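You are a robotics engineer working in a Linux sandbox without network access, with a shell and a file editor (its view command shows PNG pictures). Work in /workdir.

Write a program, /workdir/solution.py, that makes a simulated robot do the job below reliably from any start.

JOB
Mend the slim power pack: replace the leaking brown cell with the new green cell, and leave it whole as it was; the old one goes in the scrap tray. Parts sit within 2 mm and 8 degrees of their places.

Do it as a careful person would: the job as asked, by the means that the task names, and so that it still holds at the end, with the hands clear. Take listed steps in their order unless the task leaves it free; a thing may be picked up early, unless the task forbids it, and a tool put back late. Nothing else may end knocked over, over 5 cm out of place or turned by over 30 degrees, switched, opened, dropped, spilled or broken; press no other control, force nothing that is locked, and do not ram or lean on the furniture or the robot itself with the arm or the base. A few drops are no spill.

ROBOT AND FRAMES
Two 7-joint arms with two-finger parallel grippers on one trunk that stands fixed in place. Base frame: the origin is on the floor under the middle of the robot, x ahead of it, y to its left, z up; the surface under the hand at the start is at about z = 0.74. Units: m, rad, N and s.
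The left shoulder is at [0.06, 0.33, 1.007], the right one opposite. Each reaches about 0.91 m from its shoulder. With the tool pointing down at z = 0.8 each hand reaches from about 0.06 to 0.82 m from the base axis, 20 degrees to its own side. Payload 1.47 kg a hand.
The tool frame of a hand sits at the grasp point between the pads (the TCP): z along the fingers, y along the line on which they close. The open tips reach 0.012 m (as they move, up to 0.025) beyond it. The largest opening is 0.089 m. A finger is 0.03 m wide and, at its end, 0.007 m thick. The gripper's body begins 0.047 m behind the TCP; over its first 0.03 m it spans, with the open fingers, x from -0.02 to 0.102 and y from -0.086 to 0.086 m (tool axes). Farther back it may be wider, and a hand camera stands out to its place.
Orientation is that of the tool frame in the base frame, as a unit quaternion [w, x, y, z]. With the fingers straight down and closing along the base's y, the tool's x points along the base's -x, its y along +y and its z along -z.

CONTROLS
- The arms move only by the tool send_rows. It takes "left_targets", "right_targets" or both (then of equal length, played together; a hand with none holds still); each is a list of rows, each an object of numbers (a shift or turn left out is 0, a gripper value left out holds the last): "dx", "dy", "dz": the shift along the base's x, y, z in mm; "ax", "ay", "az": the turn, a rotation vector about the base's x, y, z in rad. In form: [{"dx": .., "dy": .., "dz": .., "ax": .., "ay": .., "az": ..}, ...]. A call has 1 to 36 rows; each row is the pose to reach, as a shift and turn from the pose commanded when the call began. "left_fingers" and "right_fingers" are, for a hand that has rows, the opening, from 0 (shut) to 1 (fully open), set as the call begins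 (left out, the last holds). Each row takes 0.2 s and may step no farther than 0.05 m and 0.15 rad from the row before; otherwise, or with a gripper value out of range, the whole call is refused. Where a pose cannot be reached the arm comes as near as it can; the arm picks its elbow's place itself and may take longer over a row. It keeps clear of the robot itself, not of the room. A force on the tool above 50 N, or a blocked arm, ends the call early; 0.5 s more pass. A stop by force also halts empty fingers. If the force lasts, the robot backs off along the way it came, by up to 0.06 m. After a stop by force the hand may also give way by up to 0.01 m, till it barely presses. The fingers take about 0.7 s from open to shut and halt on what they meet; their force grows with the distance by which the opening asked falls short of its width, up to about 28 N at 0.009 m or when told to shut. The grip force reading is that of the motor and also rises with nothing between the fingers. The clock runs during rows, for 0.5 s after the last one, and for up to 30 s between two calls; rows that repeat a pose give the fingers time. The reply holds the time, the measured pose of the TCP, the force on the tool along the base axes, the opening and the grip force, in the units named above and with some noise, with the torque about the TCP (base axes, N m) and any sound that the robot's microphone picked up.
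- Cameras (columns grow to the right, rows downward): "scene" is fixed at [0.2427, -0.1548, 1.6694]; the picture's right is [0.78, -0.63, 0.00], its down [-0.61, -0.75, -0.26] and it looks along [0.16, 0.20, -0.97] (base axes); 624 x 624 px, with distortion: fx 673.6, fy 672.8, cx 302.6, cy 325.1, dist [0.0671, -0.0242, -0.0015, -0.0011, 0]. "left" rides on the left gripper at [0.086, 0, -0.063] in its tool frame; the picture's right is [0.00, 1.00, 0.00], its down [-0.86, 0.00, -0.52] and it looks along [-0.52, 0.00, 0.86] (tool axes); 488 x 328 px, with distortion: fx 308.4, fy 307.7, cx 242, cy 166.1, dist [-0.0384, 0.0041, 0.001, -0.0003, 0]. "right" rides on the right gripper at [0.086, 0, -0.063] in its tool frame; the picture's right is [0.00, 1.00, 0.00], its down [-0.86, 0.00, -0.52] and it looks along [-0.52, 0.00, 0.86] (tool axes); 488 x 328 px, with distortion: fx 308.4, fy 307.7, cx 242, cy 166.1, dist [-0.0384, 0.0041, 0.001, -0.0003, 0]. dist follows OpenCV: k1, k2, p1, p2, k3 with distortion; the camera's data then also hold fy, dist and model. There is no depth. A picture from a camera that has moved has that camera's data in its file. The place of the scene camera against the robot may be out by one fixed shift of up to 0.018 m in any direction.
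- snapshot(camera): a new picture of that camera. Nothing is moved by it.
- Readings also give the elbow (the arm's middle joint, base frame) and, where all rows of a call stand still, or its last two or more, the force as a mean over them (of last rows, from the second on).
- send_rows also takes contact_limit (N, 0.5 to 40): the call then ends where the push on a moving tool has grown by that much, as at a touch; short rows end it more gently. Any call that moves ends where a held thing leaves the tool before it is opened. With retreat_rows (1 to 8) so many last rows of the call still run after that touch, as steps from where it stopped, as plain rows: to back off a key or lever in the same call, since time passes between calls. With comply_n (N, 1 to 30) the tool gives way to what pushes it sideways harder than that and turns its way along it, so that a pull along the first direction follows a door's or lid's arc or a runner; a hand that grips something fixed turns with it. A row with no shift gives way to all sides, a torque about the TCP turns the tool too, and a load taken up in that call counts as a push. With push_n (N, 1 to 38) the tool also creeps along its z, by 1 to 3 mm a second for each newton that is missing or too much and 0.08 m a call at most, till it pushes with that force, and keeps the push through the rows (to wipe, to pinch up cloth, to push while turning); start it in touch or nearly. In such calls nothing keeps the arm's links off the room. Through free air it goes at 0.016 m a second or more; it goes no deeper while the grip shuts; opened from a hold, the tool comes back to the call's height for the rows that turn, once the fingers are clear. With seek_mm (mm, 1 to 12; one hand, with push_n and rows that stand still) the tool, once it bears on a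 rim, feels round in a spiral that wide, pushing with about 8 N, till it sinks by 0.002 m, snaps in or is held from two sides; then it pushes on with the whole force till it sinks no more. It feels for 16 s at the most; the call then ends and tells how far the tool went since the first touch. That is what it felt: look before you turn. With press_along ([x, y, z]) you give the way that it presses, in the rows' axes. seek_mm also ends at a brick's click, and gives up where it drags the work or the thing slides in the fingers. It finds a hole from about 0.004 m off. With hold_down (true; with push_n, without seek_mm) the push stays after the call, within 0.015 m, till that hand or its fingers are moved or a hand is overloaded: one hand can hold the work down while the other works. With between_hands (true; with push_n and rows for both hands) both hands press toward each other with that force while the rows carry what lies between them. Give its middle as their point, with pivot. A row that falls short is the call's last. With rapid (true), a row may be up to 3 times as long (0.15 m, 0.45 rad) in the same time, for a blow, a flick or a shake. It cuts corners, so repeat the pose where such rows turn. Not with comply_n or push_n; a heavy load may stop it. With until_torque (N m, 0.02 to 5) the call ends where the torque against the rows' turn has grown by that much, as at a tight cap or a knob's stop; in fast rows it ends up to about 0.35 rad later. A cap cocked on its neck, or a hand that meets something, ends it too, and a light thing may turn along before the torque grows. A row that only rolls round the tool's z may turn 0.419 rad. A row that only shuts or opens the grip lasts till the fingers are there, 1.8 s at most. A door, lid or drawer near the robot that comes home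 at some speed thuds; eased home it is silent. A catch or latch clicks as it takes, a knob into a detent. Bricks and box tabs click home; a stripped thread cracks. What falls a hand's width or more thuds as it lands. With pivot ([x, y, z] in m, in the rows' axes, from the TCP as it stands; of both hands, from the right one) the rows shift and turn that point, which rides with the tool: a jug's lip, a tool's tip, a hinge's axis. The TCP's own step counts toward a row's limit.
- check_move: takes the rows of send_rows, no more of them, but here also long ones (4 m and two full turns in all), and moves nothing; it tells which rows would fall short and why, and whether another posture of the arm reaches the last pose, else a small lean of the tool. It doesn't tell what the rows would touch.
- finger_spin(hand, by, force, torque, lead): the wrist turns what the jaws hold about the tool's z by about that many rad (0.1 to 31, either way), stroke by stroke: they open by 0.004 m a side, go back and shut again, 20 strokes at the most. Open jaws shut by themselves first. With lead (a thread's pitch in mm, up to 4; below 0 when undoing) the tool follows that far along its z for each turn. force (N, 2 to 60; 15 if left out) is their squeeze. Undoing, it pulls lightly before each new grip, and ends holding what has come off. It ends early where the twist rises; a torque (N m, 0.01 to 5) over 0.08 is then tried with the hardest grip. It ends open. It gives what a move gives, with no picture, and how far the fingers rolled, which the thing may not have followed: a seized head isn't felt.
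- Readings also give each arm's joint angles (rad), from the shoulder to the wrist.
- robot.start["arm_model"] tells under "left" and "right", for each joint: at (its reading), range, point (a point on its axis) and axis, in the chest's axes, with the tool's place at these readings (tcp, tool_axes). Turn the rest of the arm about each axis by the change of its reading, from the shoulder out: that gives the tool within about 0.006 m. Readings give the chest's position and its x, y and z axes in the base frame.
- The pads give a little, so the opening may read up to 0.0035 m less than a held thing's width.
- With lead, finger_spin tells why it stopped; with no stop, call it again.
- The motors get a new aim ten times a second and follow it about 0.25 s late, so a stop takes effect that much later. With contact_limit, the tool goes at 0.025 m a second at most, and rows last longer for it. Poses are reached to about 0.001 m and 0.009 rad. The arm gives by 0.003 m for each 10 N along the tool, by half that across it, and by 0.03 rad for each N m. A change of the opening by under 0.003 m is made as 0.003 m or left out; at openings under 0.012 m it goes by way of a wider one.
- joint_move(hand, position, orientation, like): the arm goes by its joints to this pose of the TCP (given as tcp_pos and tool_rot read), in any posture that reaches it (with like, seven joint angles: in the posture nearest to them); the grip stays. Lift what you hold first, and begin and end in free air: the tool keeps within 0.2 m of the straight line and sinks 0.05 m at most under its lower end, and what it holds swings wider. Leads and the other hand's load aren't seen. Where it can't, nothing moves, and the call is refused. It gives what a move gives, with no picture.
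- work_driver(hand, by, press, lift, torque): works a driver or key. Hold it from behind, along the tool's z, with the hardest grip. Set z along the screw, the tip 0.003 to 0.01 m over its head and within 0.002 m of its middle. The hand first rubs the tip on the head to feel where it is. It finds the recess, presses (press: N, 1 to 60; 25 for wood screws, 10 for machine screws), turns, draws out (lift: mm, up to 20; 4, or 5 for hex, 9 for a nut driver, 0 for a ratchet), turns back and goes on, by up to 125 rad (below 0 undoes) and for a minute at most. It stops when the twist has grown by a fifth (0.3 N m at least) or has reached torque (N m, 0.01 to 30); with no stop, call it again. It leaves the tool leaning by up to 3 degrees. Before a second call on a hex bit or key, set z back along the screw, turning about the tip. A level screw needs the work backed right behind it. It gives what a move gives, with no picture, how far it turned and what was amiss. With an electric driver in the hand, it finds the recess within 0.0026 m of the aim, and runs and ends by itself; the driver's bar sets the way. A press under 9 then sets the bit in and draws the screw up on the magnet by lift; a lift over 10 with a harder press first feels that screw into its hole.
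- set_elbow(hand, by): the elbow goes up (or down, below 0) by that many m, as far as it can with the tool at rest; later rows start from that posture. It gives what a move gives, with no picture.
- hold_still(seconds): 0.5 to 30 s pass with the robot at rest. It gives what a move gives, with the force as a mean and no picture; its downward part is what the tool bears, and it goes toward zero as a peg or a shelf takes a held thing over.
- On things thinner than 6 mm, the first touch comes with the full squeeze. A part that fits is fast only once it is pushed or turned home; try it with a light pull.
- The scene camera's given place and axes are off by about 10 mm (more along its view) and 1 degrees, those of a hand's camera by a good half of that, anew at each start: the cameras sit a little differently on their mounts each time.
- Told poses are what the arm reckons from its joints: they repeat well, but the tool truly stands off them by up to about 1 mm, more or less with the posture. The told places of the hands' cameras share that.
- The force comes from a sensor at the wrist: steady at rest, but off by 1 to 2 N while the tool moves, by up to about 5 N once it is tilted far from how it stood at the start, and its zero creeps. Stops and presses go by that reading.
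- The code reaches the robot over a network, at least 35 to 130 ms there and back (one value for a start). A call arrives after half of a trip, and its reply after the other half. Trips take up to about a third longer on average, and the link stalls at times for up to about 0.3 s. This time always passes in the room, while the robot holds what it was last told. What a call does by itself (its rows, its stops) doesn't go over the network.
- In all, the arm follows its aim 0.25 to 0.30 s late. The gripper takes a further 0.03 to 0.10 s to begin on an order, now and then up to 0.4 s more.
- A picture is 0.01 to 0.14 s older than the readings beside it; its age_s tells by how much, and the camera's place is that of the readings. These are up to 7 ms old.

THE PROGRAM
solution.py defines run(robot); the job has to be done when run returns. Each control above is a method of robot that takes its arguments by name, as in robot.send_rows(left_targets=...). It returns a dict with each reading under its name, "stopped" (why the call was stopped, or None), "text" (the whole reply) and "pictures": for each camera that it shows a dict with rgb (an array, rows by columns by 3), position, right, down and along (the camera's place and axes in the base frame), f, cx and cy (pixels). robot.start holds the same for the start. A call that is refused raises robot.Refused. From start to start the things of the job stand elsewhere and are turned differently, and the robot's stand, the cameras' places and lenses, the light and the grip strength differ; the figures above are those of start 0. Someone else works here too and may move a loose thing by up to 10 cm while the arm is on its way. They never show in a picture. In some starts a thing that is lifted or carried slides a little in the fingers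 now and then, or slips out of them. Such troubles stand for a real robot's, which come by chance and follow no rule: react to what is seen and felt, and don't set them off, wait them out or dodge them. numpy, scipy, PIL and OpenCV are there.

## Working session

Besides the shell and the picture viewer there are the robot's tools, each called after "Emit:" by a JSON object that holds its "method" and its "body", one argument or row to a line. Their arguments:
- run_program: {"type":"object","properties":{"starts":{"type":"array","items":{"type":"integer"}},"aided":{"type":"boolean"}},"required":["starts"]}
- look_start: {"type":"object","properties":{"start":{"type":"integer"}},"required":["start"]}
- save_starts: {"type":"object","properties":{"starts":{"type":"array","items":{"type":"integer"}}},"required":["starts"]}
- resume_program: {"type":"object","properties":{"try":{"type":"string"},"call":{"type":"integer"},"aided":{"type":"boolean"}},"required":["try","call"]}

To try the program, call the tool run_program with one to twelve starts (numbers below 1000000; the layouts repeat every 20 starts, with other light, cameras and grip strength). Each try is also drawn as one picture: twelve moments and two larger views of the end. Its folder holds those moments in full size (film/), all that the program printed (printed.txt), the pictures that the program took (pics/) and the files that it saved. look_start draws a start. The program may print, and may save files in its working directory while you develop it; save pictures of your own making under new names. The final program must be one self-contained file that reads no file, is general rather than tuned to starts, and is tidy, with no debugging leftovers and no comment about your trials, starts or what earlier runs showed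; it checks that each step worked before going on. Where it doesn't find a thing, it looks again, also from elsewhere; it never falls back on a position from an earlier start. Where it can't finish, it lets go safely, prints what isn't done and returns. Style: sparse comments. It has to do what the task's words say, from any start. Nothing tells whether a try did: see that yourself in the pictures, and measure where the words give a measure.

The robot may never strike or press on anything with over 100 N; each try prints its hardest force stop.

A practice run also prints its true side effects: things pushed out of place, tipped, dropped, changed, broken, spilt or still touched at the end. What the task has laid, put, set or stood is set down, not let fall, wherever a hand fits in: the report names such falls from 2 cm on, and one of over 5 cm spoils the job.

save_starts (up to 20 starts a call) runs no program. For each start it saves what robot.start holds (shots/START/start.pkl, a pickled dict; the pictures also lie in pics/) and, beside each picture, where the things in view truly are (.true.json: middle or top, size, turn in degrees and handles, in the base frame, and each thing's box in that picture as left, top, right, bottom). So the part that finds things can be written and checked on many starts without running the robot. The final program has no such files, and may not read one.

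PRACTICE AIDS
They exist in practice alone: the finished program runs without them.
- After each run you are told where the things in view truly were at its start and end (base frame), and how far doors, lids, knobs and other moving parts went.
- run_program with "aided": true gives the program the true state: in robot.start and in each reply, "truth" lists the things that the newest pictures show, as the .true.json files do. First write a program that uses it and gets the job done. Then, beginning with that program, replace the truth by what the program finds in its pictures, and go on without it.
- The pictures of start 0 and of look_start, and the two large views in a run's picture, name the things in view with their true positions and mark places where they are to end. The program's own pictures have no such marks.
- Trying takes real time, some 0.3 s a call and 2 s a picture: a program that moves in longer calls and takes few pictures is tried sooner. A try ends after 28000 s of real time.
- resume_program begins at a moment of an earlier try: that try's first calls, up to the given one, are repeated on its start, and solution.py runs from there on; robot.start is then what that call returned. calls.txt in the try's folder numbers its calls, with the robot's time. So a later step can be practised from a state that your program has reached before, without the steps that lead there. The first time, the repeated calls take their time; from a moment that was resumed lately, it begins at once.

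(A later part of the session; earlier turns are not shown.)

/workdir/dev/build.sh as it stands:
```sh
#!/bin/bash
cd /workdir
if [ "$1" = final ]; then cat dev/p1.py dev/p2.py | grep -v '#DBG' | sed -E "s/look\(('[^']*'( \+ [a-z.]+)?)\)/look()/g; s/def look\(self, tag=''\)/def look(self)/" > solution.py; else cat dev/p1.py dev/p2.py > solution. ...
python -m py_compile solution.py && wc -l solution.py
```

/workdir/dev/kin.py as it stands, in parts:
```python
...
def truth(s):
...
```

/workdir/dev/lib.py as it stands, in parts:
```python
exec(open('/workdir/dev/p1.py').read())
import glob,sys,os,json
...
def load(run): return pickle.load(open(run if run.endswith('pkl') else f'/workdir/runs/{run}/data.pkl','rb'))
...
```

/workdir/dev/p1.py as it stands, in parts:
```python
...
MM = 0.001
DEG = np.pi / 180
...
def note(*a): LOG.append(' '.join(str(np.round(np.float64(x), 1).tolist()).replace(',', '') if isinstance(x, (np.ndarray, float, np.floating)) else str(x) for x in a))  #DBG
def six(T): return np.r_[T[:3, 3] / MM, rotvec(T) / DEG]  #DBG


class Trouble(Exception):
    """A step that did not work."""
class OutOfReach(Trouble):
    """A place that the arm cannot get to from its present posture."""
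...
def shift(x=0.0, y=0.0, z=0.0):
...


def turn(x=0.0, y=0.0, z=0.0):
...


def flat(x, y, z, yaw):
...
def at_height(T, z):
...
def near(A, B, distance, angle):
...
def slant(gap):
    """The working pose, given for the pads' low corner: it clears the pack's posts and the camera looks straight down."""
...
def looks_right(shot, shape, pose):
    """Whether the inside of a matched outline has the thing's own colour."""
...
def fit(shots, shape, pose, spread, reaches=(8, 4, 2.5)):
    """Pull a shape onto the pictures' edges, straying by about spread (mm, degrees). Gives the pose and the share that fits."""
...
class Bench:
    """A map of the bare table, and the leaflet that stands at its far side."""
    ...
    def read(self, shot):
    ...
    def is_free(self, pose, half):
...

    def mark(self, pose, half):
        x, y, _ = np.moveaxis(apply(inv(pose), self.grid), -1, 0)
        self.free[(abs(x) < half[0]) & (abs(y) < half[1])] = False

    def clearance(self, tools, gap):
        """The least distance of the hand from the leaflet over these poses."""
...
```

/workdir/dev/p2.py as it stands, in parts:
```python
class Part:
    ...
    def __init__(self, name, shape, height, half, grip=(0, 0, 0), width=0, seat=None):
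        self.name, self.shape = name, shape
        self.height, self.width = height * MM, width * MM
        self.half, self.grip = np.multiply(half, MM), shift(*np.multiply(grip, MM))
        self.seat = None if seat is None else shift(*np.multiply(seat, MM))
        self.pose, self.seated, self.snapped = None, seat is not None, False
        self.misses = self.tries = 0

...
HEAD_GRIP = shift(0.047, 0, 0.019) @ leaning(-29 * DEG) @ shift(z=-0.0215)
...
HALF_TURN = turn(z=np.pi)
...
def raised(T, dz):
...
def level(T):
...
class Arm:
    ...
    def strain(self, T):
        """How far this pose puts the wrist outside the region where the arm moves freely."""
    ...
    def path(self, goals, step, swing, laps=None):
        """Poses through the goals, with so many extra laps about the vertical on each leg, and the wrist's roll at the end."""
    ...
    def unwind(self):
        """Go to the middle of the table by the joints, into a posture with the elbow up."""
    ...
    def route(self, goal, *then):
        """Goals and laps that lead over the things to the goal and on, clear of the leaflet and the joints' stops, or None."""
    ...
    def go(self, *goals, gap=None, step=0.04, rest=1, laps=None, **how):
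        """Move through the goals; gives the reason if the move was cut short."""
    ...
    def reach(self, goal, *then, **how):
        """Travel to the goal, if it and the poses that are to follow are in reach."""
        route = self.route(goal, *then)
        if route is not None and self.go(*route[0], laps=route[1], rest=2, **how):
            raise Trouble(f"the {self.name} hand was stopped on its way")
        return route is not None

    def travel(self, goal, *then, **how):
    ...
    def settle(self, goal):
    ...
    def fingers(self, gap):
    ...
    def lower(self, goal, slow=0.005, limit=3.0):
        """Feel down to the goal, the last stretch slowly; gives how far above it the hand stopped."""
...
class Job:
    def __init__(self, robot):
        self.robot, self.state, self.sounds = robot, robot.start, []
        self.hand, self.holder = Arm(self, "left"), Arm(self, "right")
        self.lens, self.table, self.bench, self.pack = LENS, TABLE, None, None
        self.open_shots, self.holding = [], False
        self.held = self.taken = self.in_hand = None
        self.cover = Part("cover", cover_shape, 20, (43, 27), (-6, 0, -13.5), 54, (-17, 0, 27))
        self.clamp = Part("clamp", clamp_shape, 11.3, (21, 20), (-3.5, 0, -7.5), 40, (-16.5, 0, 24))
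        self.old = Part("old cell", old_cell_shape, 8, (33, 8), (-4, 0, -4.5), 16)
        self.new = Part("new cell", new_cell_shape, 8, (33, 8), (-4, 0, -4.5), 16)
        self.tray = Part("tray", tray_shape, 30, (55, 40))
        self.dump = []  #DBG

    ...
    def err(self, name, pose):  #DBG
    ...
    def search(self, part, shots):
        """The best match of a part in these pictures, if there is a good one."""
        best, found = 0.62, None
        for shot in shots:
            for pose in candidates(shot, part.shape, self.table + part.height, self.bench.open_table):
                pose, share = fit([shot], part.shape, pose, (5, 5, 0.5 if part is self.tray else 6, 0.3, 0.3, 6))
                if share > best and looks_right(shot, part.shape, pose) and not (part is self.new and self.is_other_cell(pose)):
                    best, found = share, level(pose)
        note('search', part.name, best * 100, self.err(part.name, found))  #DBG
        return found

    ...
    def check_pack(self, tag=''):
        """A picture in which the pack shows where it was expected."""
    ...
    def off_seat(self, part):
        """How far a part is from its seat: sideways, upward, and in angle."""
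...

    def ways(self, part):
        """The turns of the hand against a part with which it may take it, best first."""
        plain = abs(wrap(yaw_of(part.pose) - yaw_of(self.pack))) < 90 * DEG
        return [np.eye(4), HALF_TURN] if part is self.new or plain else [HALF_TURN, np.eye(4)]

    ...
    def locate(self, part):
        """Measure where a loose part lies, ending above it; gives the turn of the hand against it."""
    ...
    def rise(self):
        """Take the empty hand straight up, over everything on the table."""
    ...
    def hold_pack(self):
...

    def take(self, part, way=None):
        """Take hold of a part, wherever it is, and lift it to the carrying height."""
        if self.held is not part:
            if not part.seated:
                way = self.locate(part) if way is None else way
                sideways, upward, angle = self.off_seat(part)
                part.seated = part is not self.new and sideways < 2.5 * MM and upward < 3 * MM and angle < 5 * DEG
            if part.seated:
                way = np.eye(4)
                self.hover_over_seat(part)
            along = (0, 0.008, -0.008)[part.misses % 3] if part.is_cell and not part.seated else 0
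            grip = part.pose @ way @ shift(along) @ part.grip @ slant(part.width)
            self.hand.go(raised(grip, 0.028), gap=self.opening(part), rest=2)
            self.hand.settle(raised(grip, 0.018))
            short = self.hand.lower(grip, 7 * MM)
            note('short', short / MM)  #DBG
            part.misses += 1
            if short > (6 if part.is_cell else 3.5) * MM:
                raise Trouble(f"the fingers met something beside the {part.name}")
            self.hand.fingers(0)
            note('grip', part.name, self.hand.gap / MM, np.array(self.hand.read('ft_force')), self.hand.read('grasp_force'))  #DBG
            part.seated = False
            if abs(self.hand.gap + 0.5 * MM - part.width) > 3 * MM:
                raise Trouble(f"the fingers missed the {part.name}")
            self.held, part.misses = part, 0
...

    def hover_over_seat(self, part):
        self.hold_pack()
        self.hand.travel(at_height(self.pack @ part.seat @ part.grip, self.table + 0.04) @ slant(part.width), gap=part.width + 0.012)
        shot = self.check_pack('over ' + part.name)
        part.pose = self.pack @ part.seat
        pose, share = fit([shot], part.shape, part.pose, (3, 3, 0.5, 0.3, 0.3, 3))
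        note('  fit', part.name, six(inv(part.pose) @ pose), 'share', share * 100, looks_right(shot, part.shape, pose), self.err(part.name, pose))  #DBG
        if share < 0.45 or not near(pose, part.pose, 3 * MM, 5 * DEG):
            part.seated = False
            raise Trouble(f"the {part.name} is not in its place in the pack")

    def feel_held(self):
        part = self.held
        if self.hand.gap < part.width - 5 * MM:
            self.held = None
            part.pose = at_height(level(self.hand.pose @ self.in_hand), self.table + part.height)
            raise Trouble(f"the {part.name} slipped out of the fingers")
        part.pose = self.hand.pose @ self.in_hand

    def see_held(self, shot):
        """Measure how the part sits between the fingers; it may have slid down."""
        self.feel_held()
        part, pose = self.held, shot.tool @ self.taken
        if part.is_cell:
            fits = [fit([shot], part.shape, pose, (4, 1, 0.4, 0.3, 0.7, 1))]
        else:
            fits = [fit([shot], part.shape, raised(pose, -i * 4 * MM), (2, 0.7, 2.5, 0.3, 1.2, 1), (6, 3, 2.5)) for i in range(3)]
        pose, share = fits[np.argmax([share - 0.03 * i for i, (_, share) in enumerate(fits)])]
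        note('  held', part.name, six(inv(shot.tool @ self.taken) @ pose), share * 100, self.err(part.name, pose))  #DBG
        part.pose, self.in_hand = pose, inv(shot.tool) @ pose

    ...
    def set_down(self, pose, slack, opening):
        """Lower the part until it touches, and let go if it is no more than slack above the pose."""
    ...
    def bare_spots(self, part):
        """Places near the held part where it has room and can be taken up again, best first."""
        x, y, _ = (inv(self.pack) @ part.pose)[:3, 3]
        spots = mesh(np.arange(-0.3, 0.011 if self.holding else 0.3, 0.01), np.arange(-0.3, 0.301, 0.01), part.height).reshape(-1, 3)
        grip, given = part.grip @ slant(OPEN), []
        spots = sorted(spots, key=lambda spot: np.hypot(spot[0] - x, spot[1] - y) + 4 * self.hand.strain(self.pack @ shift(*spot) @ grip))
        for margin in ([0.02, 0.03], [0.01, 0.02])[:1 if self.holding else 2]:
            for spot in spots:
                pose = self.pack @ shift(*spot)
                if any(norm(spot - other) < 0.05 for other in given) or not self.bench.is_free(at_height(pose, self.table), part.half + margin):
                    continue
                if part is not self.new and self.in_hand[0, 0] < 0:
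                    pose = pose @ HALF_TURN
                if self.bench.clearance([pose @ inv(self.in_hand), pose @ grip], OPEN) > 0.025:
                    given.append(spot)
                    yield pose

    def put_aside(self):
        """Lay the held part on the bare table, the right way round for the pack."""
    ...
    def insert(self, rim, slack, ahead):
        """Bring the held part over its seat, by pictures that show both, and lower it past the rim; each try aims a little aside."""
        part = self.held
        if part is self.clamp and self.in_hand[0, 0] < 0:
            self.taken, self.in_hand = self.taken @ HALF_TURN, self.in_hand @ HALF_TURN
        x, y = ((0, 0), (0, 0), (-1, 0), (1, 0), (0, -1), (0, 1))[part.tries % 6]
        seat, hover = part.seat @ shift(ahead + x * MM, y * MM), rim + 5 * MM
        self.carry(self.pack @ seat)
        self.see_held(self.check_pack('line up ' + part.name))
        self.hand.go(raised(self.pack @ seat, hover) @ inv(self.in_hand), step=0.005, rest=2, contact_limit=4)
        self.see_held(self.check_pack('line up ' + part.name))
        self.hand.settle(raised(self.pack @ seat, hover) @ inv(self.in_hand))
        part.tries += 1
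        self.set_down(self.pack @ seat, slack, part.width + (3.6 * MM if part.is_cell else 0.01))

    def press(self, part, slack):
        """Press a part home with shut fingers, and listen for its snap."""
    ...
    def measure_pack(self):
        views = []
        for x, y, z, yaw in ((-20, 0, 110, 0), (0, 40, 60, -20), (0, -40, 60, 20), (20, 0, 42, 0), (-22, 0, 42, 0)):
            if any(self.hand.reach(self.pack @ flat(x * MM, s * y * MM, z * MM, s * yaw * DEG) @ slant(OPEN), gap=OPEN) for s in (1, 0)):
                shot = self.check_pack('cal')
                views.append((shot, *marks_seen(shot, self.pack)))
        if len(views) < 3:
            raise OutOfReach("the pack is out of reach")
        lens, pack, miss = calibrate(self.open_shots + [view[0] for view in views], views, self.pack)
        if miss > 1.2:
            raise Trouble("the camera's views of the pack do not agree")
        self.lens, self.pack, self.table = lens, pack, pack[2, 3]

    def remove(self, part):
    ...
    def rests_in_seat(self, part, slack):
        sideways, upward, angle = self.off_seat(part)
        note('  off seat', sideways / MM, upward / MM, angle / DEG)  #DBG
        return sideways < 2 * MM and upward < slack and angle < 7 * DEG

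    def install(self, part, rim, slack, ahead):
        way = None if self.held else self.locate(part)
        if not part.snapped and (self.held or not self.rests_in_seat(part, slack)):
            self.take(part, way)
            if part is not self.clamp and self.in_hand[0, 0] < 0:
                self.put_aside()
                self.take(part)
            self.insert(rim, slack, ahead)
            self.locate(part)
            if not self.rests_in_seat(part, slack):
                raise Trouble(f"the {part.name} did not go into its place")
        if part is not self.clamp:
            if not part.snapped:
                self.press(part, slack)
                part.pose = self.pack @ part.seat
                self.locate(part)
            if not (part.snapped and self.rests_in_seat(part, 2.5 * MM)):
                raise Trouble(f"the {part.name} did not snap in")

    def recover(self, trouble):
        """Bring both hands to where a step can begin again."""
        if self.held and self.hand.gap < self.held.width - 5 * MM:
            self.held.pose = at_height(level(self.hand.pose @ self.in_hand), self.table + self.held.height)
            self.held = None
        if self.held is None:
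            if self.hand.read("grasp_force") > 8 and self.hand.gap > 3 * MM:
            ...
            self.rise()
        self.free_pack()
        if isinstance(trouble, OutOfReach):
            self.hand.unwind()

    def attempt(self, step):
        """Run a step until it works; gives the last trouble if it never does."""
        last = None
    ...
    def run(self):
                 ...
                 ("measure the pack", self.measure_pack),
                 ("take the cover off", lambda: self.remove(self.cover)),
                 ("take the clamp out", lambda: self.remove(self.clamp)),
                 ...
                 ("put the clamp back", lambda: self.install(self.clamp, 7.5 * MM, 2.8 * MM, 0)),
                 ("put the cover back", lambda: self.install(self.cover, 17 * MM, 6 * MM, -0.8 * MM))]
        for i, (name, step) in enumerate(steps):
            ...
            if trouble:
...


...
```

```bash
cd /workdir && cat > dev/lg.sh <<'EOF'
#!/bin/bash
# lg.sh run from-pattern lines [width]
sed -n "/$2/,\$p" /workdir/runs/$1/log.txt | sed -E 's/ q357.*//; s/ gap [0-9.]+$//; s/, / /g; s/left hand would fall short: //; s/ \(1 is at the shoulder\)//' | cut -c1-${4:-150} | head -${3:-60}
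EOF
chmod +x dev/lg.sh; dev/lg.sh 025_start8 'put the cover back' 62; echo; dev/lg.sh 025_start20 'put the cover back' 36; echo; dev/lg.sh 025_start18 'put the cover back' 60
```

```text
== put the cover back
#38 aside cover t 258.0
#39 above cover t 259.7
  pinpoint cover share 93.3 z -0.7 tilt [0.5 -0.8] err [0.2 -0.4 -1.0 -0.3] tilt 0
  off seat 99.2 -7.3 1.0
short 0.4
grip cover 54.0 [0.1 0.1 0.0] 24.7
#40 lifted t 275.6
  held cover [-0.1 0.0 0.3 -0.0 -0.2 0.2] 63.6 err [0.2 -0.6 -0.9 0.0] tilt 0
#41 line up cover t 278.1
  pack [-0.1 -0.3 0.0] 6 err [0.3 0.4 0.2 -0.2] tilt 0
  held cover [-0.0 0.0 0.4 -0.0 -0.0 0.2] 62.1 err [0.3 0.1 -0.9 -0.3] tilt 0
#42 line up cover t 279.7
  pack [0.1 -0.0 0.0] 6 err [0.4 0.4 0.2 -0.1] tilt 0
  held cover [1.6 0.1 0.6 0.0 0.1 -0.0] 50.7 err [1.8 0.5 -1.2 -0.5] tilt 0
 stop left touch's [-0.1 0.1 0.8]
set down cover 6.3
#43 high t 284.4
  held cover [0.5 0.2 0.6 0.0 0.1 -0.1] 37.9 err [0.8 -0.3 -1.0 -0.1] tilt 0
TROUBLE the cover came down on something [(' pack' [0.329 0.067 0.753] -70.0 0) (' cell' [0.312 0.077 0.752] -71.0 5) ('cover' [0.323 0.085 0.764] -70
#44 lifted t 288.0
  held cover [1.2 0.1 0.6 0.0 0.2 -0.0] 56.7 err [1.2 0.4 -1.6 -0.1] tilt 0
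#45 line up cover t 289.9
  pack [-0.2 0.0 -0.2] 6 err [0.2 0.4 0.2 -0.3] tilt 0
  held cover [1.5 0.2 0.5 0.0 0.1 -0.1] 56.7 err [1.7 0.4 -0.6 -0.2] tilt 0
#46 line up cover t 291.6
  pack [0.3 0.1 -0.1] 6 err [0.5 0.5 0.2 -0.4] tilt 0
  held cover [1.2 0.1 0.5 0.0 0.0 0.1] 58.2 err [1.6 0.3 -1.1 0.1] tilt 0
 stop left touch's [0.0 0.1 0.6]
set down cover 6.5
#47 high t 296.1
  held cover [0.7 0.1 0.5 0.0 0.0 0.2] 43.9 err [0.5 0.1 -0.8 -0.3] tilt 0
TROUBLE the cover came down on something [(' pack' [0.329 0.067 0.753] -70.0 0) (' cell' [0.312 0.077 0.752] -71.0 5) ('cover' [0.323 0.085 0.764] -70
#48 lifted t 299.5
  held cover [1.3 0.2 0.5 0.0 0.2 -0.2] 58.2 err [1.4 -0.1 -0.9 -0.6] tilt 0
#49 line up cover t 301.4
  pack [-0.0 0.0 0.1] 6 err [0.5 0.5 0.2 -0.2] tilt 0
  held cover [1.3 0.1 0.5 0.0 0.1 -0.0] 55.2 err [1.5 0.1 -0.7 -0.5] tilt 0
#50 line up cover t 303.1
  pack [-0.2 -0.1 -0.0] 6 err [0.3 0.4 0.2 -0.3] tilt 0
  held cover [1.7 -0.0 0.5 -0.0 -0.0 0.3] 58.2 err [1.3 0.1 -1.3 -0.1] tilt 0
 stop left touch's [0.2 0.3 0.6]
set down cover 6.6
#51 high t 307.6
  held cover [-0.0 0.1 0.6 -0.0 0.1 0.2] 39.4 err [-0.4 -0.1 -0.6 -0.2] tilt 1
TROUBLE the cover came down on something [(' pack' [0.329 0.067 0.753] -70.0 0) (' cell' [0.312 0.077 0.752] -71.0 5) ('cover' [0.323 0.086 0.764] -70
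#52 lifted t 311.0
  held cover [0.7 0.0 0.4 0.0 -0.0 0.1] 52.2 err [0.6 0.6 -0.9 -0.3] tilt 1
#53 line up cover t 312.9
  pack [0.1 0.1 0.0] 6 err [0.4 0.5 0.2 -0.2] tilt 0
  held cover [-0.0 0.0 0.4 -0.0 -0.0 0.1] 62.1 err [-0.2 0.6 -1.1 -0.3] tilt 0
#54 line up cover t 314.6
  pack [0.1 -0.1 -0.0] 6 err [0.5 0.4 0.2 -0.3] tilt 0
  held cover [-0.0 0.1 0.5 0.0 0.0 0.2] 62.1 err [0.2 -0.1 -1.1 -0.3] tilt 0
 stop left touch's [0.0 0.0 0.0]
set down cover 14.9
#55 high t 317.5
  held cover [0.1 0.0 0.5 -0.0 -0.0 0.2] 62.1 err [-0.4 -0.4 -1.4 -0.2] tilt 0
TROUBLE the cover came down on something [(' pack' [0.33 0.066 0.753] -70.0 0) (' cell' [0.312 0.077 0.752] -71.0 5) ('cover' [0.324 0.082 0.773] -70.
#56 lifted t 320.7
  held cover [-0.0 0.0 0.5 -0.0 -0.0 0.2] 62.1 err [-0.3 -0.0 -1.0 -0.2] tilt 0
#57 line up cover t 322.6

== put the cover back
#38 aside cover t 262.5
#39 above cover t 264.2
  pinpoint cover share 94.5 z -0.3 tilt [-0.2 -0.6] err [1.2 -0.0 -0.2 -0.0] tilt 0
  off seat 102.6 -7.3 0.5
short 0.1
grip cover 54.0 [-1.2 -0.4 -0.1] 28.0
#40 lifted t 276.8
  held cover [-0.8 0.2 -0.4 0.0 -0.5 -0.0] 63.5 err [0.2 0.0 -1.2 -0.1] tilt 0
#41 line up cover t 279.3
  pack [-0.3 -0.1 0.0] 6 err [1.0 -0.6 0.6 -0.4] tilt 0
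  held cover [-0.7 0.1 -0.3 0.0 -0.4 0.0] 63.5 err [0.4 -0.4 -0.2 -0.4] tilt 0
#42 line up cover t 280.9
  pack [0.1 -0.1 0.1] 6 err [1.1 -0.7 0.6 -0.3] tilt 0
  held cover [0.7 0.2 -0.3 0.0 -0.5 -0.0] 54.7 err [2.7 0.0 -0.9 -0.4] tilt 0
 stop left touch's [-1.2 -0.3 0.7]
set down cover 6.4
#43 high t 285.7
  held cover [1.4 0.1 -0.0 -0.0 -0.2 0.2] 50.0 err [3.0 -0.2 -0.2 -0.2] tilt 0
TROUBLE the cover came down on something [(' pack' [0.483 -0.163 0.753] -98.0 0) (' cell' [0.473 -0.145 0.752] -99.0 16) ('cover' [0.486 -0.144 0.764]
#44 lifted t 289.2
  held cover [0.3 0.1 -0.3 0.0 -0.5 0.0] 53.3 err [2.1 -0.5 0.2 -0.4] tilt 0
#45 line up cover t 291.1
  pack [-0.2 0.2 -0.0] 6 err [0.9 -0.5 0.6 -0.4] tilt 0
  held cover [-0.5 0.1 -0.1 -0.0 -0.3 0.2] 58.1 err [0.6 -0.5 0.1 -0.3] tilt 0
#46 line up cover t 292.9
  pack [-0.1 0.0 -0.1] 6 err [0.8 -0.5 0.6 -0.4] tilt 0
  held cover [-0.6 0.1 -0.1 -0.0 -0.2 0.2] 58.1 err [0.4 -0.3 -1.0 -0.2] tilt 0
 stop left touch's [-1.0 -0.6 0.5]
set down cover 0.8
#47 aside cover t 304.8
#48 above cover t 306.6
  pack [-1.0 -0.3 -0.1] 6 err [0.8 -0.6 0.6 0.4] tilt 0
  pinpoint cover share 91.4 z 8.4 tilt [-0.6 -0.4] err [1.8 -0.1 0.5 -0.6] tilt 0
  off seat 0.9 1.4 0.7
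 stop left touch's [0.1 0.0 1.1]

== put the cover back
#42 aside cover t 313.4
#43 above cover t 315.3
  pinpoint cover share 91.0 z -0.5 tilt [1.2 -0.2] err [0.3 -0.0 0.1 0.1] tilt 0
  off seat 96.8 -7.3 1.7
short -0.6
grip cover 54.0 [0.4 0.0 -0.1] 27.8
#44 lifted t 328.4
  held cover [-0.2 0.1 -0.7 0.0 -0.3 0.2] 73.2 err [-0.5 0.1 -0.9 0.3] tilt 0
#45 line up cover t 331.1
  pack [-0.2 -0.2 0.0] 6 err [-0.7 0.1 1.1 0.5] tilt 0
  held cover [0.2 0.2 -0.8 0.0 -0.5 0.1] 65.8 err [0.2 -0.3 -1.3 0.1] tilt 0
#46 line up cover t 332.9
  pack [0.0 0.2 -0.0] 6 err [-0.7 0.3 1.1 0.5] tilt 0
  held cover [0.9 0.2 -0.8 0.0 -0.5 0.1] 58.9 err [1.5 0.3 -0.7 0.1] tilt 0
 stop left touch's [-0.1 0.4 0.7]
set down cover 5.6
#47 aside cover t 344.3
#48 above cover t 346.1
  pack [0.1 -0.1 -0.0] 6 err [0.3 -0.1 1.1 0.4] tilt 0
  pinpoint cover share 83.6 z 11.4 tilt [-0.6 -1.6] err [1.9 -0.6 1.1 1.1] tilt 4
  off seat 0.4 4.4 1.9
 stop left touch's [-0.2 0.1 0.5]
touch 4.2
 stop left touch's [-0.8 1.1 3.4]
pressed [2.7 -1.2 -3.8 0.3 0.9 0.1] []
 stop left touch's [-0.4 2.0 4.9]
pressed [4.4 -2.5 -3.7 0.4 1.1 0.4] []
 miss left [-1.8 0.4 0.6 -0.4 -0.6 -0.2]
#49 aside cover t 364.7
#50 above cover t 366.6
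  pack [5.9 2.4 -0.3] 6 err [0.2 0.2 1.1 0.2] tilt 0
  pack [0.1 -0.3 -0.1] 6 err [0.2 -0.0 1.1 0.1] tilt 0
  pinpoint cover share 79.5 z 9.0 tilt [1.3 -5.2] err [-0.2 0.4 -1.4 -0.6] tilt 4
TROUBLE the cover did not snap in [(' pack' [0.411 0.103 0.753] -70.0 0) (' cell' [0.394 0.113 0.752] -69.0 12) ('cover' [0.404 0.122 0.761] -69.0 4)]
#51 aside cover t 370.4
#52 above cover t 372.3
  pack [0.1 0.4 -0.0] 6 err [0.4 0.4 1.1 0.1] tilt 0
  pinpoint cover share 68.6 z 11.1 tilt [-0.1 -0.8] err [2.8 0.1 0.7 0.2] tilt 4
  off seat 0.8 4.1 1.4
 stop left touch's [0.2 0.1 0.7]
touch 4.4
 stop left touch's [-0.2 0.7 3.3]
pressed [1.5 -0.7 -4.0 -0.1 0.5 0.1] []
 stop left touch's [-0.6 1.9 4.9]
pressed [2.3 -0.9 -3.8 0.4 0.4 0.1] []
#53 aside cover t 389.4
#54 above cover t 391.2
  pack [4.9 1.9 -0.0] 6 err [0.1 -0.1 1.1 0.0] tilt 0
  pack [-0.3 -0.0 0.1] 6 err [-0.2 -0.2 1.1 0.1] tilt 0
  pinpoint cover share 82.7 z 9.2 tilt [1.8 -5.7] err [-1.4 -0.1 -1.1 0.4] tilt 4
TROUBLE the cover did not snap in [(' pack' [0.415 0.099 0.753] -70.0 0) (' cell' [0.397 0.11 0.752] -70.0 12) ('cover' [0.408 0.118 0.761] -70.0 4)]
#55 aside cover t 395.2
#56 above cover t 397.1
  pack [0.4 0.2 -0.2] 6 err [0.3 0.0 1.1 -0.0] tilt 0
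  pinpoint cover share 68.2 z 11.6 tilt [1.4 0.7] err [3.5 -0.3 1.3 1.3] tilt 4
  off seat 0.5 4.6 2.1
 stop left touch's [0.1 0.4 -0.2]
touch 4.4
 stop left touch's [0.2 -0.8 1.9]
```

```bash
cd /workdir && python dev/show.py 025_start20 4 2.2 160,60,330,230 40 41 42 43 025_start8/41 025_start8/42 025_start18/48 025_start18/50; dev/lg.sh 025_start16 'put the cover back' 50; dev/lg.sh 025_start19 'take the cover off' 12
```

```text
== put the cover back
#38 aside cover t 259.3
#39 above cover t 261.0
#40 round t 263.6
search cover 100.0 err [1.0 -0.1 1.1 -179.9] tilt 0
#41 aside cover t 266.9
#42 above cover t 268.7
  pinpoint cover share 94.5 z -0.9 tilt [1.4 0.7] err [0.5 0.3 -0.6 -179.8] tilt 0
  off seat 132.0 -7.8 177.9
short 0.1
grip cover 54.0 [0.5 1.1 0.0] 27.6
#43 lifted t 281.6
  held cover [0.3 -0.0 -0.4 0.0 0.3 0.1] 61.6 err [0.2 -0.1 -0.9 -179.8] tilt 0
spot [-110.0 -240.0 20.0]
#44 aside t 284.7
  held cover [0.3 -0.1 -0.5 -0.0 0.4 0.1] 61.6 err [0.4 0.1 -1.0 -179.9] tilt 0
 stop left touch's [0.0 0.9 -0.2]
set down cover -1.3
#45 aside cover t 296.6
#46 above cover t 298.4
  pinpoint cover share 97.3 z -0.5 tilt [0.4 1.0] err [0.6 -0.4 -0.3 -179.9] tilt 0
short 0.8
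grip cover 54.0 [0.2 1.0 -0.4] 28.0
 stop left the held thing left the tool; the commanded pose is now the measured one [0.2 0.6 -0.1]
#47 lifted t 311.2
TROUBLE the cover slipped out of the fingers [(' pack' [0.468 -0.109 0.753] -118.0 0) (' cell' [0.465 -0.089 0.752] -118.0 12) ('cover' [0.307 0.101 0
#48 aside cover t 314.4
#49 above cover t 316.2
  pinpoint cover share 97.7 z -0.9 tilt [3.1 0.6] err [0.6 0.0 -0.6 -179.7] tilt 0
  off seat 257.7 -7.9 179.9
short -0.0
grip cover 54.0 [0.1 0.8 -0.1] 27.7
#50 lifted t 328.8
  held cover [-0.0 -0.2 -0.5 -0.0 0.4 -0.3] 61.6 err [0.1 0.3 -0.8 180.0] tilt 0
spot [-230.0 -270.0 20.0]
#51 aside t 331.7
  held cover [-0.0 -0.2 -0.5 -0.0 0.3 -0.3] 61.6 err [0.4 -0.1 -1.1 -179.9] tilt 0
 stop left touch's [0.1 1.0 0.3]
set down cover -1.4
#52 aside cover t 343.8
#53 above cover t 345.6
  pinpoint cover share 94.4 z -0.9 tilt [1.7 0.7] err [0.1 0.0 -0.6 -179.6] tilt 0
short 0.3
grip cover 54.0 [-0.1 0.7 -0.3] 27.9
#54 lifted t 359.8
  held cover [0.0 -0.2 -0.8 -0.0 0.3 0.1] 61.6 err [0.6 -0.0 -1.6 179.5] tilt 0
#55 line up cover t 367.8
#56 round t 370.0
#57 round t 372.3
no route [0 0 0] row 2 3 (row 2: the arm is stretched; short by 0.06 m and 0.0 rad; no clear posture reaches the last 
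== take the cover off
#9 before holder t 49.5
  pack [0.1 0.1 0.0] 6 err [0.6 0.5 1.1 -0.1] tilt 0
no route [0 0 0 0 0] right hand would fall short: row 4 5 (row 4: the arm is stretched; short by 0.031 m and 0.017 rad; another posture of the arm rea
no route [0 0 0 0 0 0 0] right hand would fall short: row 6 7 (row 6: the arm is stretched; short by 0.028 m and 0.0 rad; another posture of the arm r
no route [0 0 0 0 0 0 0] right hand would fall short: row 5 6 (row 5: the arm is stretched; short by 0.027 m and 0.0 rad; another posture of the arm r
TROUBLE the place is out of the right hand's reach [(' pack' [0.631 0.079 0.753] -66.0 0) (' cell' [0.399 0.281 0.748] 176.0 0) ('cover' [0.624 0.095 
unwound [0.4 0.4 -0.1 1.9 0.8 0.6 -1.5] [1.6 -0.1 -0.9 2.6 0.7 0.2 -1.2]
#10 before holder t 57.0
  pack [-0.2 -0.2 -0.0] 6 err [0.4 0.4 1.1 -0.1] tilt 0
no route [0 0 0 0 0] right hand would fall short: row 4 5 (row 4: the arm is stretched; short by 0.03 m and 0.017 rad; another posture of the arm reac
no route [0 0 0 0 0 0 0] right hand would fall short: row 6 7 (row 6: the arm is stretched; short by 0.028 m and 0.0 rad; another posture of the arm r
```

View /tmp/m.png

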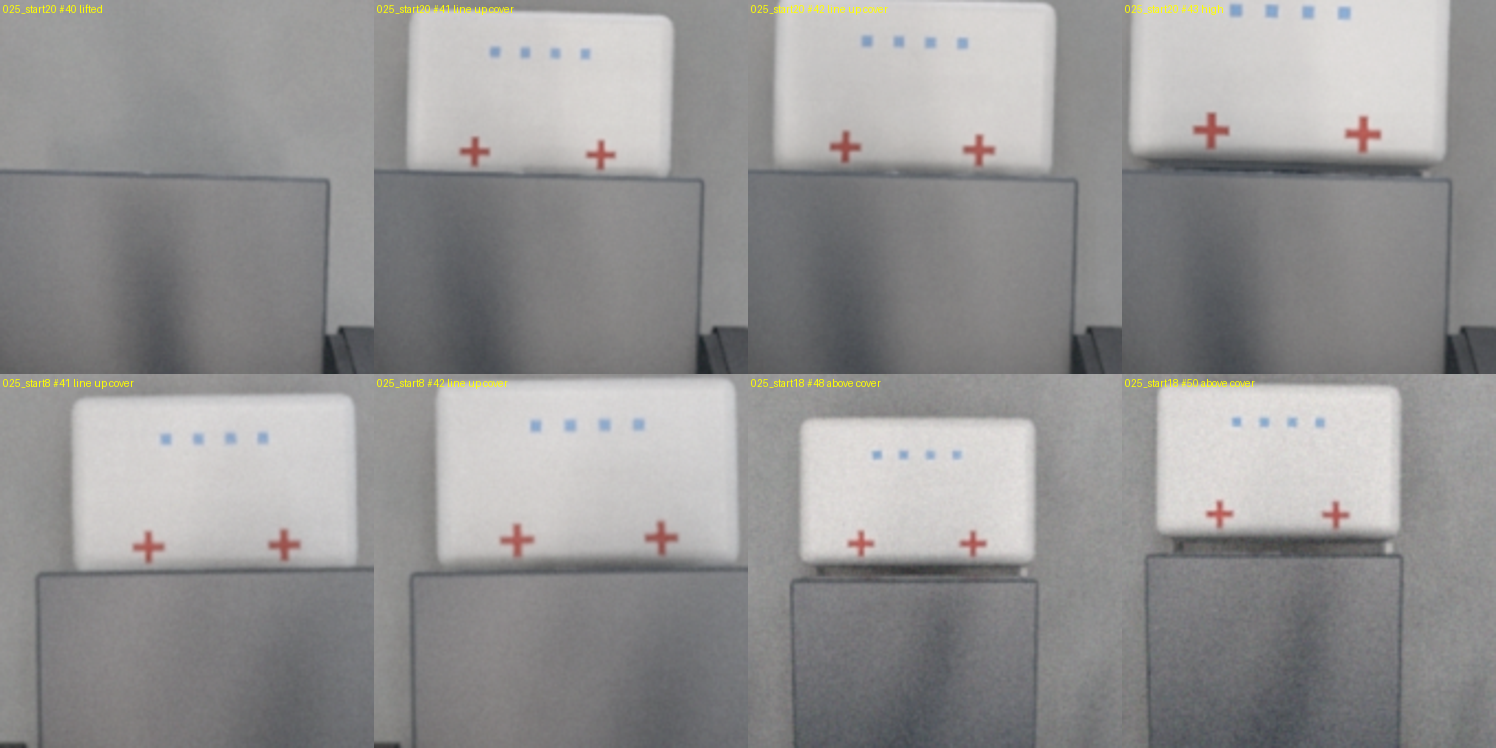

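```bash
cd /workdir && dev/lg.sh 025_start12 'put the old cell' 48 130; python - <<'EOF'
exec(open('/workdir/dev/lib.py').read())
last=None
for i,d in enumerate(load('025_start16')):
    t=[t for t in d['truth'] if t['name']=='cell cover']
    if t and (t[0]['centre'],t[0]['yaw'])!=last and i<50: last=(t[0]['centre'],t[0]['yaw']); print(i,d['tag'],last,d['tool'][:3,3])
EOF
python dev/show.py 025_start16 3 1 0,0,488,328 38 39 40 47 48 025_start12/19
```

```text
== put the old cell in the scrap tray
#18 before holder t 151.2
  pack [-0.1 -0.1 0.1] 6 err [1.3 0.8 -0.2 0.6] tilt 0
#19 holder above t 158.6
  pack [-0.0 -0.0 -0.1] 6 err [1.2 0.8 -0.2 0.5] tilt 0
holder gap 54.0 [-0.2 -0.1 0.3]
#20 over old cell t 170.3
  pack [-0.3 1.6 0.5] 6 err [1.5 1.6 -0.2 0.0] tilt 0
  fit old cell [-0.0 -0.2 0.2 0.0 0.1 0.1] share 98.1 True err [0.7 1.4 -0.5 0.2] tilt 0
 stop left out of reach [0.0 -0.1 -0.3]
 stop left touch's [-0.1 0.0 -0.3]
short 14.2
TROUBLE the fingers met something beside the old cell [(' pack' [0.349 0.158 0.753] -33.0 0) (' cell' [0.343 0.177 0.752] -33.0 0)
 miss left [-3.4 -0.4 -0.1 0.1 -0.2 -0.0]
#21 before holder t 188.2
  pack [0.1 -0.5 -0.0] 6 err [1.6 1.1 -0.2 -0.0] tilt 0
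#22 holder above t 195.7
  pack [-0.0 0.0 0.0] 6 err [1.6 1.1 -0.2 -0.0] tilt 0
holder gap 54.0 [-0.1 -0.1 0.5]
#23 over old cell t 204.9
  pack [-0.8 0.7 0.5] 6 err [1.3 1.0 -0.2 0.5] tilt 0
  fit old cell [-0.0 -0.1 0.2 -0.0 0.1 0.2] share 99.1 True err [0.6 0.8 -0.4 0.7] tilt 0
 stop left out of reach [0.1 -0.1 -0.3]
 stop left out of reach [0.1 -0.1 -0.4]
short 25.6
TROUBLE the fingers met something beside the old cell [(' pack' [0.349 0.159 0.753] -33.0 0) (' cell' [0.342 0.178 0.752] -33.0 3)
#24 before holder t 221.0
  pack [0.4 -0.2 -0.0] 6 err [1.7 0.8 -0.2 0.4] tilt 0
#25 holder above t 228.4
  pack [-0.0 -0.0 0.0] 6 err [1.7 0.8 -0.2 0.5] tilt 0
holder gap 54.0 [-0.3 0.0 0.7]
#26 over old cell t 237.5
  pack [-1.2 0.9 0.9] 6 err [1.0 0.8 -0.2 0.3] tilt 0
  fit old cell [0.1 -0.2 0.2 -0.0 0.1 0.4] share 95.3 True err [0.6 0.3 -0.4 0.7] tilt 0
 stop left out of reach [0.1 0.0 -0.2]
 stop left out of reach [0.1 0.0 -0.2]
 stop left out of reach [0.1 -0.1 -0.2]
short 30.6
TROUBLE the fingers met something beside the old cell [(' pack' [0.349 0.16 0.753] -32.0 0) (' cell' [0.342 0.179 0.752] -32.0 3) 
#27 before holder t 253.6
  pack [0.2 0.4 -0.0] 6 err [1.3 1.2 -0.2 0.3] tilt 0
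#28 holder above t 261.1
  pack [0.0 -0.1 -0.0] 6 err [1.3 1.1 -0.2 0.3] tilt 0
holder gap 54.0 [-0.2 -0.1 0.5]
#29 over old cell t 271.9
  pack [-0.5 1.1 0.6] 6 err [1.4 1.3 -0.2 -0.2] tilt 0
  fit old cell [-0.1 -0.2 0.2 -0.0 0.1 0.2] share 96.2 True err [0.9 0.7 -0.5 0.0] tilt 0
 stop left out of reach [0.1 -0.2 -0.3]
0 survey ([0.476, -0.092, 0.757], -117.0) [0.46 0.33 0.99]
11 over cover ([0.476, -0.092, 0.757], -118.0) [ 0.48 -0.09  0.81]
12 lifted ([0.476, -0.092, 0.785], -118.0) [ 0.48 -0.09  0.81]
13 aside ([0.388, -0.043, 0.787], -118.0) [ 0.39 -0.04  0.81]
14 over clamp ([0.389, -0.043, 0.75], -118.0) [ 0.48 -0.09  0.81]
30 above new cell ([0.396, 0.012, 0.75], -120.0) [ 0.47 -0.08  0.8 ]
43 lifted ([0.396, 0.012, 0.787], -120.0) [0.4  0.02 0.81]
44 aside ([0.307, 0.101, 0.787], -118.0) [0.31 0.1  0.81]
45 aside cover ([0.308, 0.101, 0.75], -118.0) [0.29 0.14 0.84]
47 lifted ([0.307, 0.101, 0.75], -118.0) [0.31 0.1  0.81]
```

View /tmp/m.png

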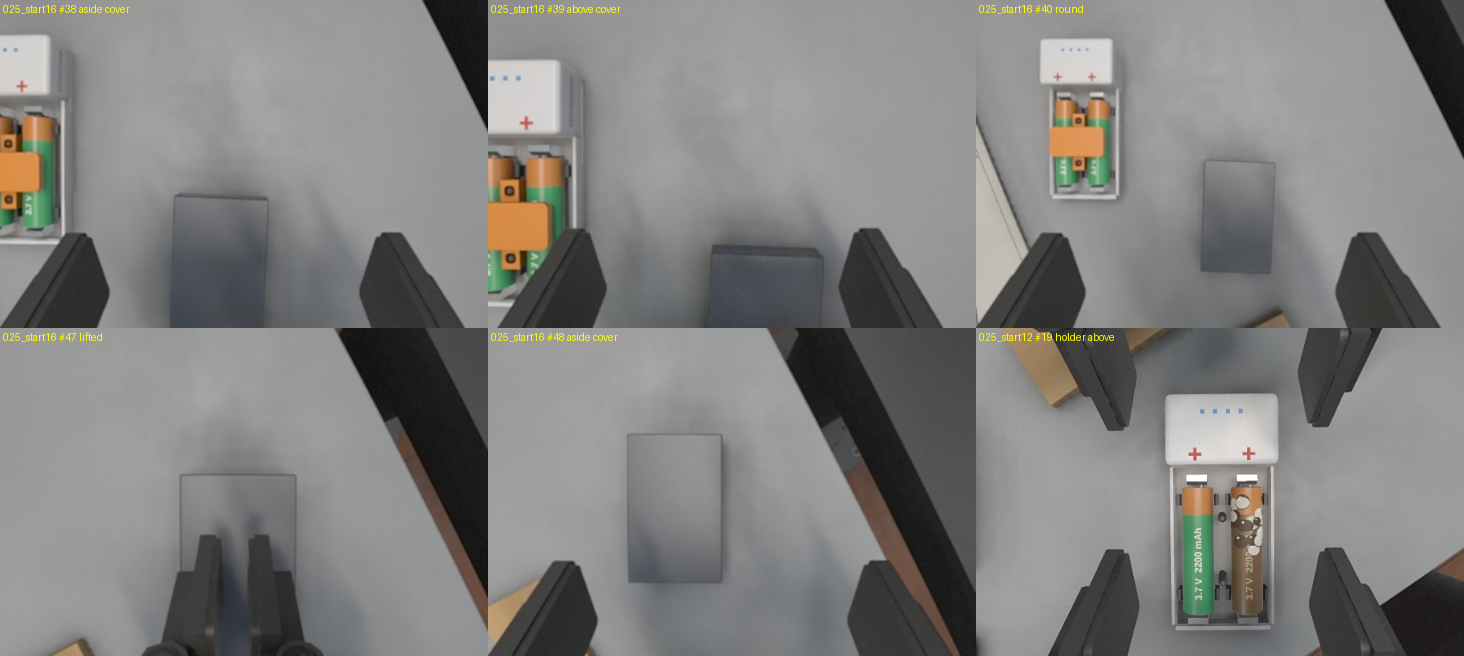

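```bash
cd /workdir && cat > dev/ed.py <<'EOF'
p1=open('/workdir/dev/p1.py').read(); p2=open('/workdir/dev/p2.py').read()
def rep(s,a,b,n=1):
    assert s.count(a)>=1,a
    assert n==0 or s.count(a)==n,(a,s.count(a))
    return s.replace(a,b)
def between(s,a,b,new):
    i=s.index(a); j=s.index(b,i); return s[:i]+new+s[j:]
def save():
    import os
    open('/workdir/dev/p1.py','w').write(p1); open('/workdir/dev/p2.py','w').write(p2); os.system('/workdir/dev/build.sh')
EOF
python - <<'EOF'
exec(open('/workdir/dev/ed.py').read())
p1=rep(p1,'''    def mark(self, pose, half):''','''    def mark(self, pose, half, free=False):''')
p1=rep(p1,'''(abs(y) < half[1])] = False''','''(abs(y) < half[1])] = free''')
# which way round
p2=rep(p2,'''        note('search', part.name''','''        if found is not None and part is self.cover and found[:3, 0] @ part.pose[:3, 0] < 0:
            found = found @ HALF_TURN
        note('search', part.name''')
p2=rep(p2,"if part is self.new or plain else","if self.is_keyed(part) or plain else")
p2=rep(p2,"    def ways(self, part):",'''    def is_keyed(self, part):
        """Whether a part has to go back a certain way round."""
        return part in (self.new, self.cover)

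    def ways(self, part):''')
p2=rep(p2,"                if part is not self.new and self.in_hand[0, 0] < 0:","                if not self.is_keyed(part) and self.in_hand[0, 0] < 0:")
# taking
p2=between(p2,"            if not part.seated:\n                way = self.locate(part) if way","            along = ",'''            if part.seated:
                way = np.eye(4)
                self.hover_over_seat(part, part.seat)
            else:
                way = self.locate(part) if way is None else way
                sideways, upward, angle = self.off_seat(part)
                if part is not self.clamp and sideways < 3.5 * MM and upward < 8 * MM and angle < 8 * DEG:
                    way = np.eye(4)
                    self.hover_over_seat(part, inv(self.pack) @ part.pose)
''')
p2=rep(p2,"if part.is_cell and not part.seated else 0","if part.is_cell and not self.holding else 0")
p2=between(p2,"    def hover_over_seat(self, part):","    def feel_held(",'''    def hover_over_seat(self, part, place):
        """Hold the pack, and see that the part is at that place in it."""
        self.hold_pack()
        self.hand.travel(at_height(self.pack @ place @ part.grip, self.table + 0.04) @ slant(part.width), gap=part.width + 0.012)
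        shot = self.check_pack('over ' + part.name)
        part.pose = self.pack @ place
        pose, share = fit([shot], part.shape, part.pose, (3, 3, 0.5, 0.3, 0.3, 3))
        note('  fit', part.name, six(inv(part.pose) @ pose), 'share', share * 100, looks_right(shot, part.shape, pose), self.err(part.name, pose))  #DBG
        if share < 0.45 or not near(pose, part.pose, 3.5 * MM, 5 * DEG):
            part.seated = False
            raise Trouble(f"the {part.name} is not in its place in the pack")

''')
p2=rep(p2,'''            fits = [fit([shot], part.shape, raised(pose, -i * 4 * MM), (2, 0.7, 2.5, 0.3, 1.2, 1), (6, 3, 2.5)) for i in range(3)]
''','''            along = 2
            if part is self.cover and self.off_seat(part)[0] < 0.012:
                # Over its seat the cover's front edge runs together with the head's.
                pose, along = pose @ shift((inv(self.taken) @ self.in_hand)[0, 3]), 0.03
            fits = [fit([shot], part.shape, raised(pose, -i * 4 * MM), (along, 0.7, 2.5, 0.3, 1.2, 1), (6, 3, 2.5)) for i in range(3)]
''')
p2=rep(p2,'''        self.set_down(self.pack @ seat, slack,''','''        if part is self.cover and not self.hand.go(raised(self.pack @ seat, 0.0105) @ inv(self.in_hand), step=2 * MM, contact_limit=2.5):
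            # Half way down, its rear wall is drawn up against the pack's.
            self.hand.go(raised(self.pack @ part.seat @ shift(2 * MM), 0.0105) @ inv(self.in_hand), step=MM)
            seat = part.seat @ shift(MM)
        self.set_down(self.pack @ seat, slack,''')
p2=rep(p2,"self.install(self.cover, 17 * MM, 6 * MM, -0.8 * MM)","self.install(self.cover, 17 * MM, 3.5 * MM, -1.2 * MM)")
p2=between(p2,"    def install(self,","    def recover(",'''    def install(self, part, rim, slack, ahead):
        way = None if self.held else self.locate(part)
        if not part.snapped and (self.held or part.jammed or not self.rests_in_seat(part, slack)):
            self.take(part, way)
            part.jammed = False
            if self.is_keyed(part) and self.in_hand[0, 0] < 0:
                self.put_aside()
                self.take(part)
            self.insert(rim, slack, ahead)
            self.locate(part)
            if not self.rests_in_seat(part, slack):
                raise Trouble(f"the {part.name} did not go into its place")
        if part is not self.clamp:
            if not part.snapped:
                self.press(part, slack)
                part.pose = self.pack @ part.seat
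                self.locate(part)
            if not (part.snapped and self.rests_in_seat(part, 2.5 * MM)):
                part.snapped, part.jammed = False, True
                raise Trouble(f"the {part.name} did not snap in")

''')
p2=rep(p2,"        self.pose, self.seated, self.snapped = None, seat is not None, False\n","        self.pose, self.seated = None, seat is not None\n        self.snapped = self.jammed = False\n")
p2=rep(p2,'''        if part is self.clamp and self.in_hand[0, 0] < 0:
            self.taken,''','''        if self.in_hand[0, 0] < 0:
            if self.is_keyed(part):
                raise OutOfReach(f"the {part.name} cannot be taken the right way round")
            self.taken,''')
p2=rep(p2,"return sideways < 2 * MM and upward < slack and angle < 7 * DEG","return sideways < 2.5 * MM and upward < slack and angle < 7 * DEG")
# moving the pack
p2=rep(p2,"    def take(self, part, way=None):",'''    def awkwardness(self, pack):
        """How far the two hands would be from an easy reach, with room to the leaflet, for a pack that lay so."""
        work, hold = pack @ shift(-0.025, 0, 0.01) @ slant(0.05), pack @ HEAD_GRIP
        return self.hand.strain(work) + self.holder.strain(hold) + 2 * max(0, 0.025 - self.bench.clearance([work, hold], 0.066))

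    def slide_pack(self, tolerated=0.04):
        """Slide the pack over the bare table if it lies awkwardly."""
        now = self.awkwardness(self.pack)
        note('awkward', now / MM)  #DBG
        if now < tolerated:
            return
        if self.held:
            self.put_aside()
        self.rise()
        grip = shift(0.036, 0, 0.012) @ slant(0.054)
        self.hand.travel(raised(self.pack @ grip, 0.04), self.pack @ grip, gap=0.066)
        self.check_pack('slide')
        self.bench.mark(self.pack, (0.082, 0.05), True)

        def slid(move, share=1):
            return shift(*move[:2] * share) @ self.pack @ turn(z=move[2] * share)

        moves = np.mgrid[-0.12:0.13:0.02, -0.12:0.13:0.02, -0.75:0.8:0.25].reshape(3, -1).T
        costs = np.array([self.awkwardness(slid(move)) for move in moves])
        order = np.argsort(costs + 0.2 * norm(moves * [1, 1, 0.08], axis=1))
        for move in moves[order[costs[order] < 0.7 * now]]:
            way = [slid(move, share) for share in np.linspace(0, 1, 7)]
            if all(self.bench.is_free(pose, (0.068, 0.042)) for pose in way) and self.hand.route(*(pose @ grip for pose in way)):
                break
        else:
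            return self.bench.mark(self.pack, (0.062, 0.029))
        note('slide', move * [1000, 1000, 57], self.awkwardness(way[-1]) / MM)  #DBG
        self.hand.settle(raised(self.pack @ grip, 0.018))
        if self.hand.lower(self.pack @ grip) > 3 * MM:
            raise Trouble("the fingers met something beside the pack")
        self.hand.fingers(0)
        if abs(self.hand.gap - 0.053) > 0.004:
            raise Trouble("the fingers missed the pack")
        self.hand.go(*(raised(pose @ grip, MM) for pose in way), way[-1] @ grip, step=0.005, contact_limit=8)
        self.pack = at_height(level(self.hand.pose @ inv(grip)), self.table)
        self.hand.fingers(0.066)
        self.hand.go(raised(self.hand.aim, 0.04), step=0.01, rest=2)
        self.check_pack('slid')

    def take(self, part, way=None):''')
p2=rep(p2,'''                 ("take the cover off",''','''                 ("bring the pack within reach", self.slide_pack),
                 ("take the cover off",''')
p2=rep(p2,'''        if isinstance(trouble, OutOfReach):
            self.hand.unwind()
''','''        if isinstance(trouble, OutOfReach):
            self.hand.unwind()
        if self.measured:
            self.slide_pack(0.01 if isinstance(trouble, OutOfReach) else 0.04)
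''')
p2=rep(p2,"self.open_shots, self.holding = [], False","self.open_shots, self.holding, self.measured = [], False, False")
p2=rep(p2,"        self.lens, self.pack, self.table = lens, pack, pack[2, 3]\n","        self.lens, self.pack, self.table, self.measured = lens, pack, pack[2, 3], True\n")
p2=rep(p2,'''        if route is not None and self.go(*route[0], laps=route[1], rest=2, **how):
            raise Trouble(f"the {self.name} hand was stopped on its way")
''','''        stop = route and self.go(*route[0], laps=route[1], rest=2, **how)
        if stop:
            raise (OutOfReach if "reach" in stop or "blocked" in stop else Trouble)(f"the {self.name} hand was stopped on its way")
''')
save()
EOF
cat > /tmp/t.py <<'EOF'
exec(open('/workdir/solution.py').read())
import sys,glob,re; sys.path.insert(0,'/workdir/dev')
import kin
for s in range(20):
    fs=glob.glob(f'/workdir/runs/0*_start{s}/log.txt')+glob.glob(f'/workdir/runs/0*_start{s+20}/log.txt')
    m=[re.search(r'leaflet \[(\S+) (\S+)\] (\S+)',open(f).read()) for f in sorted(fs)];m=[x for x in m if x]
    x,y,a=map(float,m[-1].groups())
    p=kin.truth(s)['slim power pack'];P=flat(*p['centre'][:2],0.74,p['yaw']*DEG)
    J=Job.__new__(Job);J.bench=Bench.__new__(Bench);J.bench.leaflet=flat(x*MM,y*MM,0.74,a*DEG)
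    J.hand=Arm.__new__(Arm);J.hand.side=1;J.holder=Arm.__new__(Arm);J.holder.side=-1
    work,hold=P@shift(-0.025,0,0.01)@slant(0.05),P@HEAD_GRIP
    print(s,'%.0f %.0f clear %.0f %.0f  awk %.0f'%(J.hand.strain(work)/MM,J.holder.strain(hold)/MM,J.bench.clearance([work],0.066)/MM,J.bench.clearance([hold],0.066)/MM,J.awkwardness(P)/MM))
EOF
python /tmp/t.py
```

```text
1285 solution.py
0 0 0 clear 97 128  awk 0
1 0 0 clear 72 18  awk 14
2 0 6 clear 106 22  awk 12
3 0 0 clear 28 53  awk 0
4 0 0 clear 54 100  awk 0
5 0 24 clear 71 34  awk 24
6 0 53 clear 110 153  awk 53
7 0 0 clear 9 32  awk 31
8 81 0 clear 149 130  awk 81
9 0 0 clear 202 168  awk 0
10 35 0 clear 35 100  awk 35
11 0 0 clear 20 21  awk 9
12 140 0 clear 266 132  awk 140
13 0 0 clear 62 122  awk 0
14 0 0 clear 40 63  awk 0
15 28 0 clear 32 101  awk 28
16 0 0 clear 19 56  awk 12
17 0 0 clear 105 14  awk 23
18 29 0 clear 159 122  awk 29
19 0 89 clear 56 14  awk 110
```

```bash
cd /workdir && python - <<'EOF'
exec(open('/workdir/dev/ed.py').read())
p2=rep(p2,"tolerated=0.04","tolerated=0.056")
p2=rep(p2,"            self.slide_pack(0.01 if isinstance(trouble, OutOfReach) else 0.04)","            self.slide_pack(isinstance(trouble, OutOfReach))")
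p2=rep(p2,"def slide_pack(self, tolerated=0.056):","def slide_pack(self, strict=False):")
p2=rep(p2,"        if now < tolerated:","        if now < (0.015 if strict else 0.056):")
save()
EOF
```

```text
1285 solution.py
```

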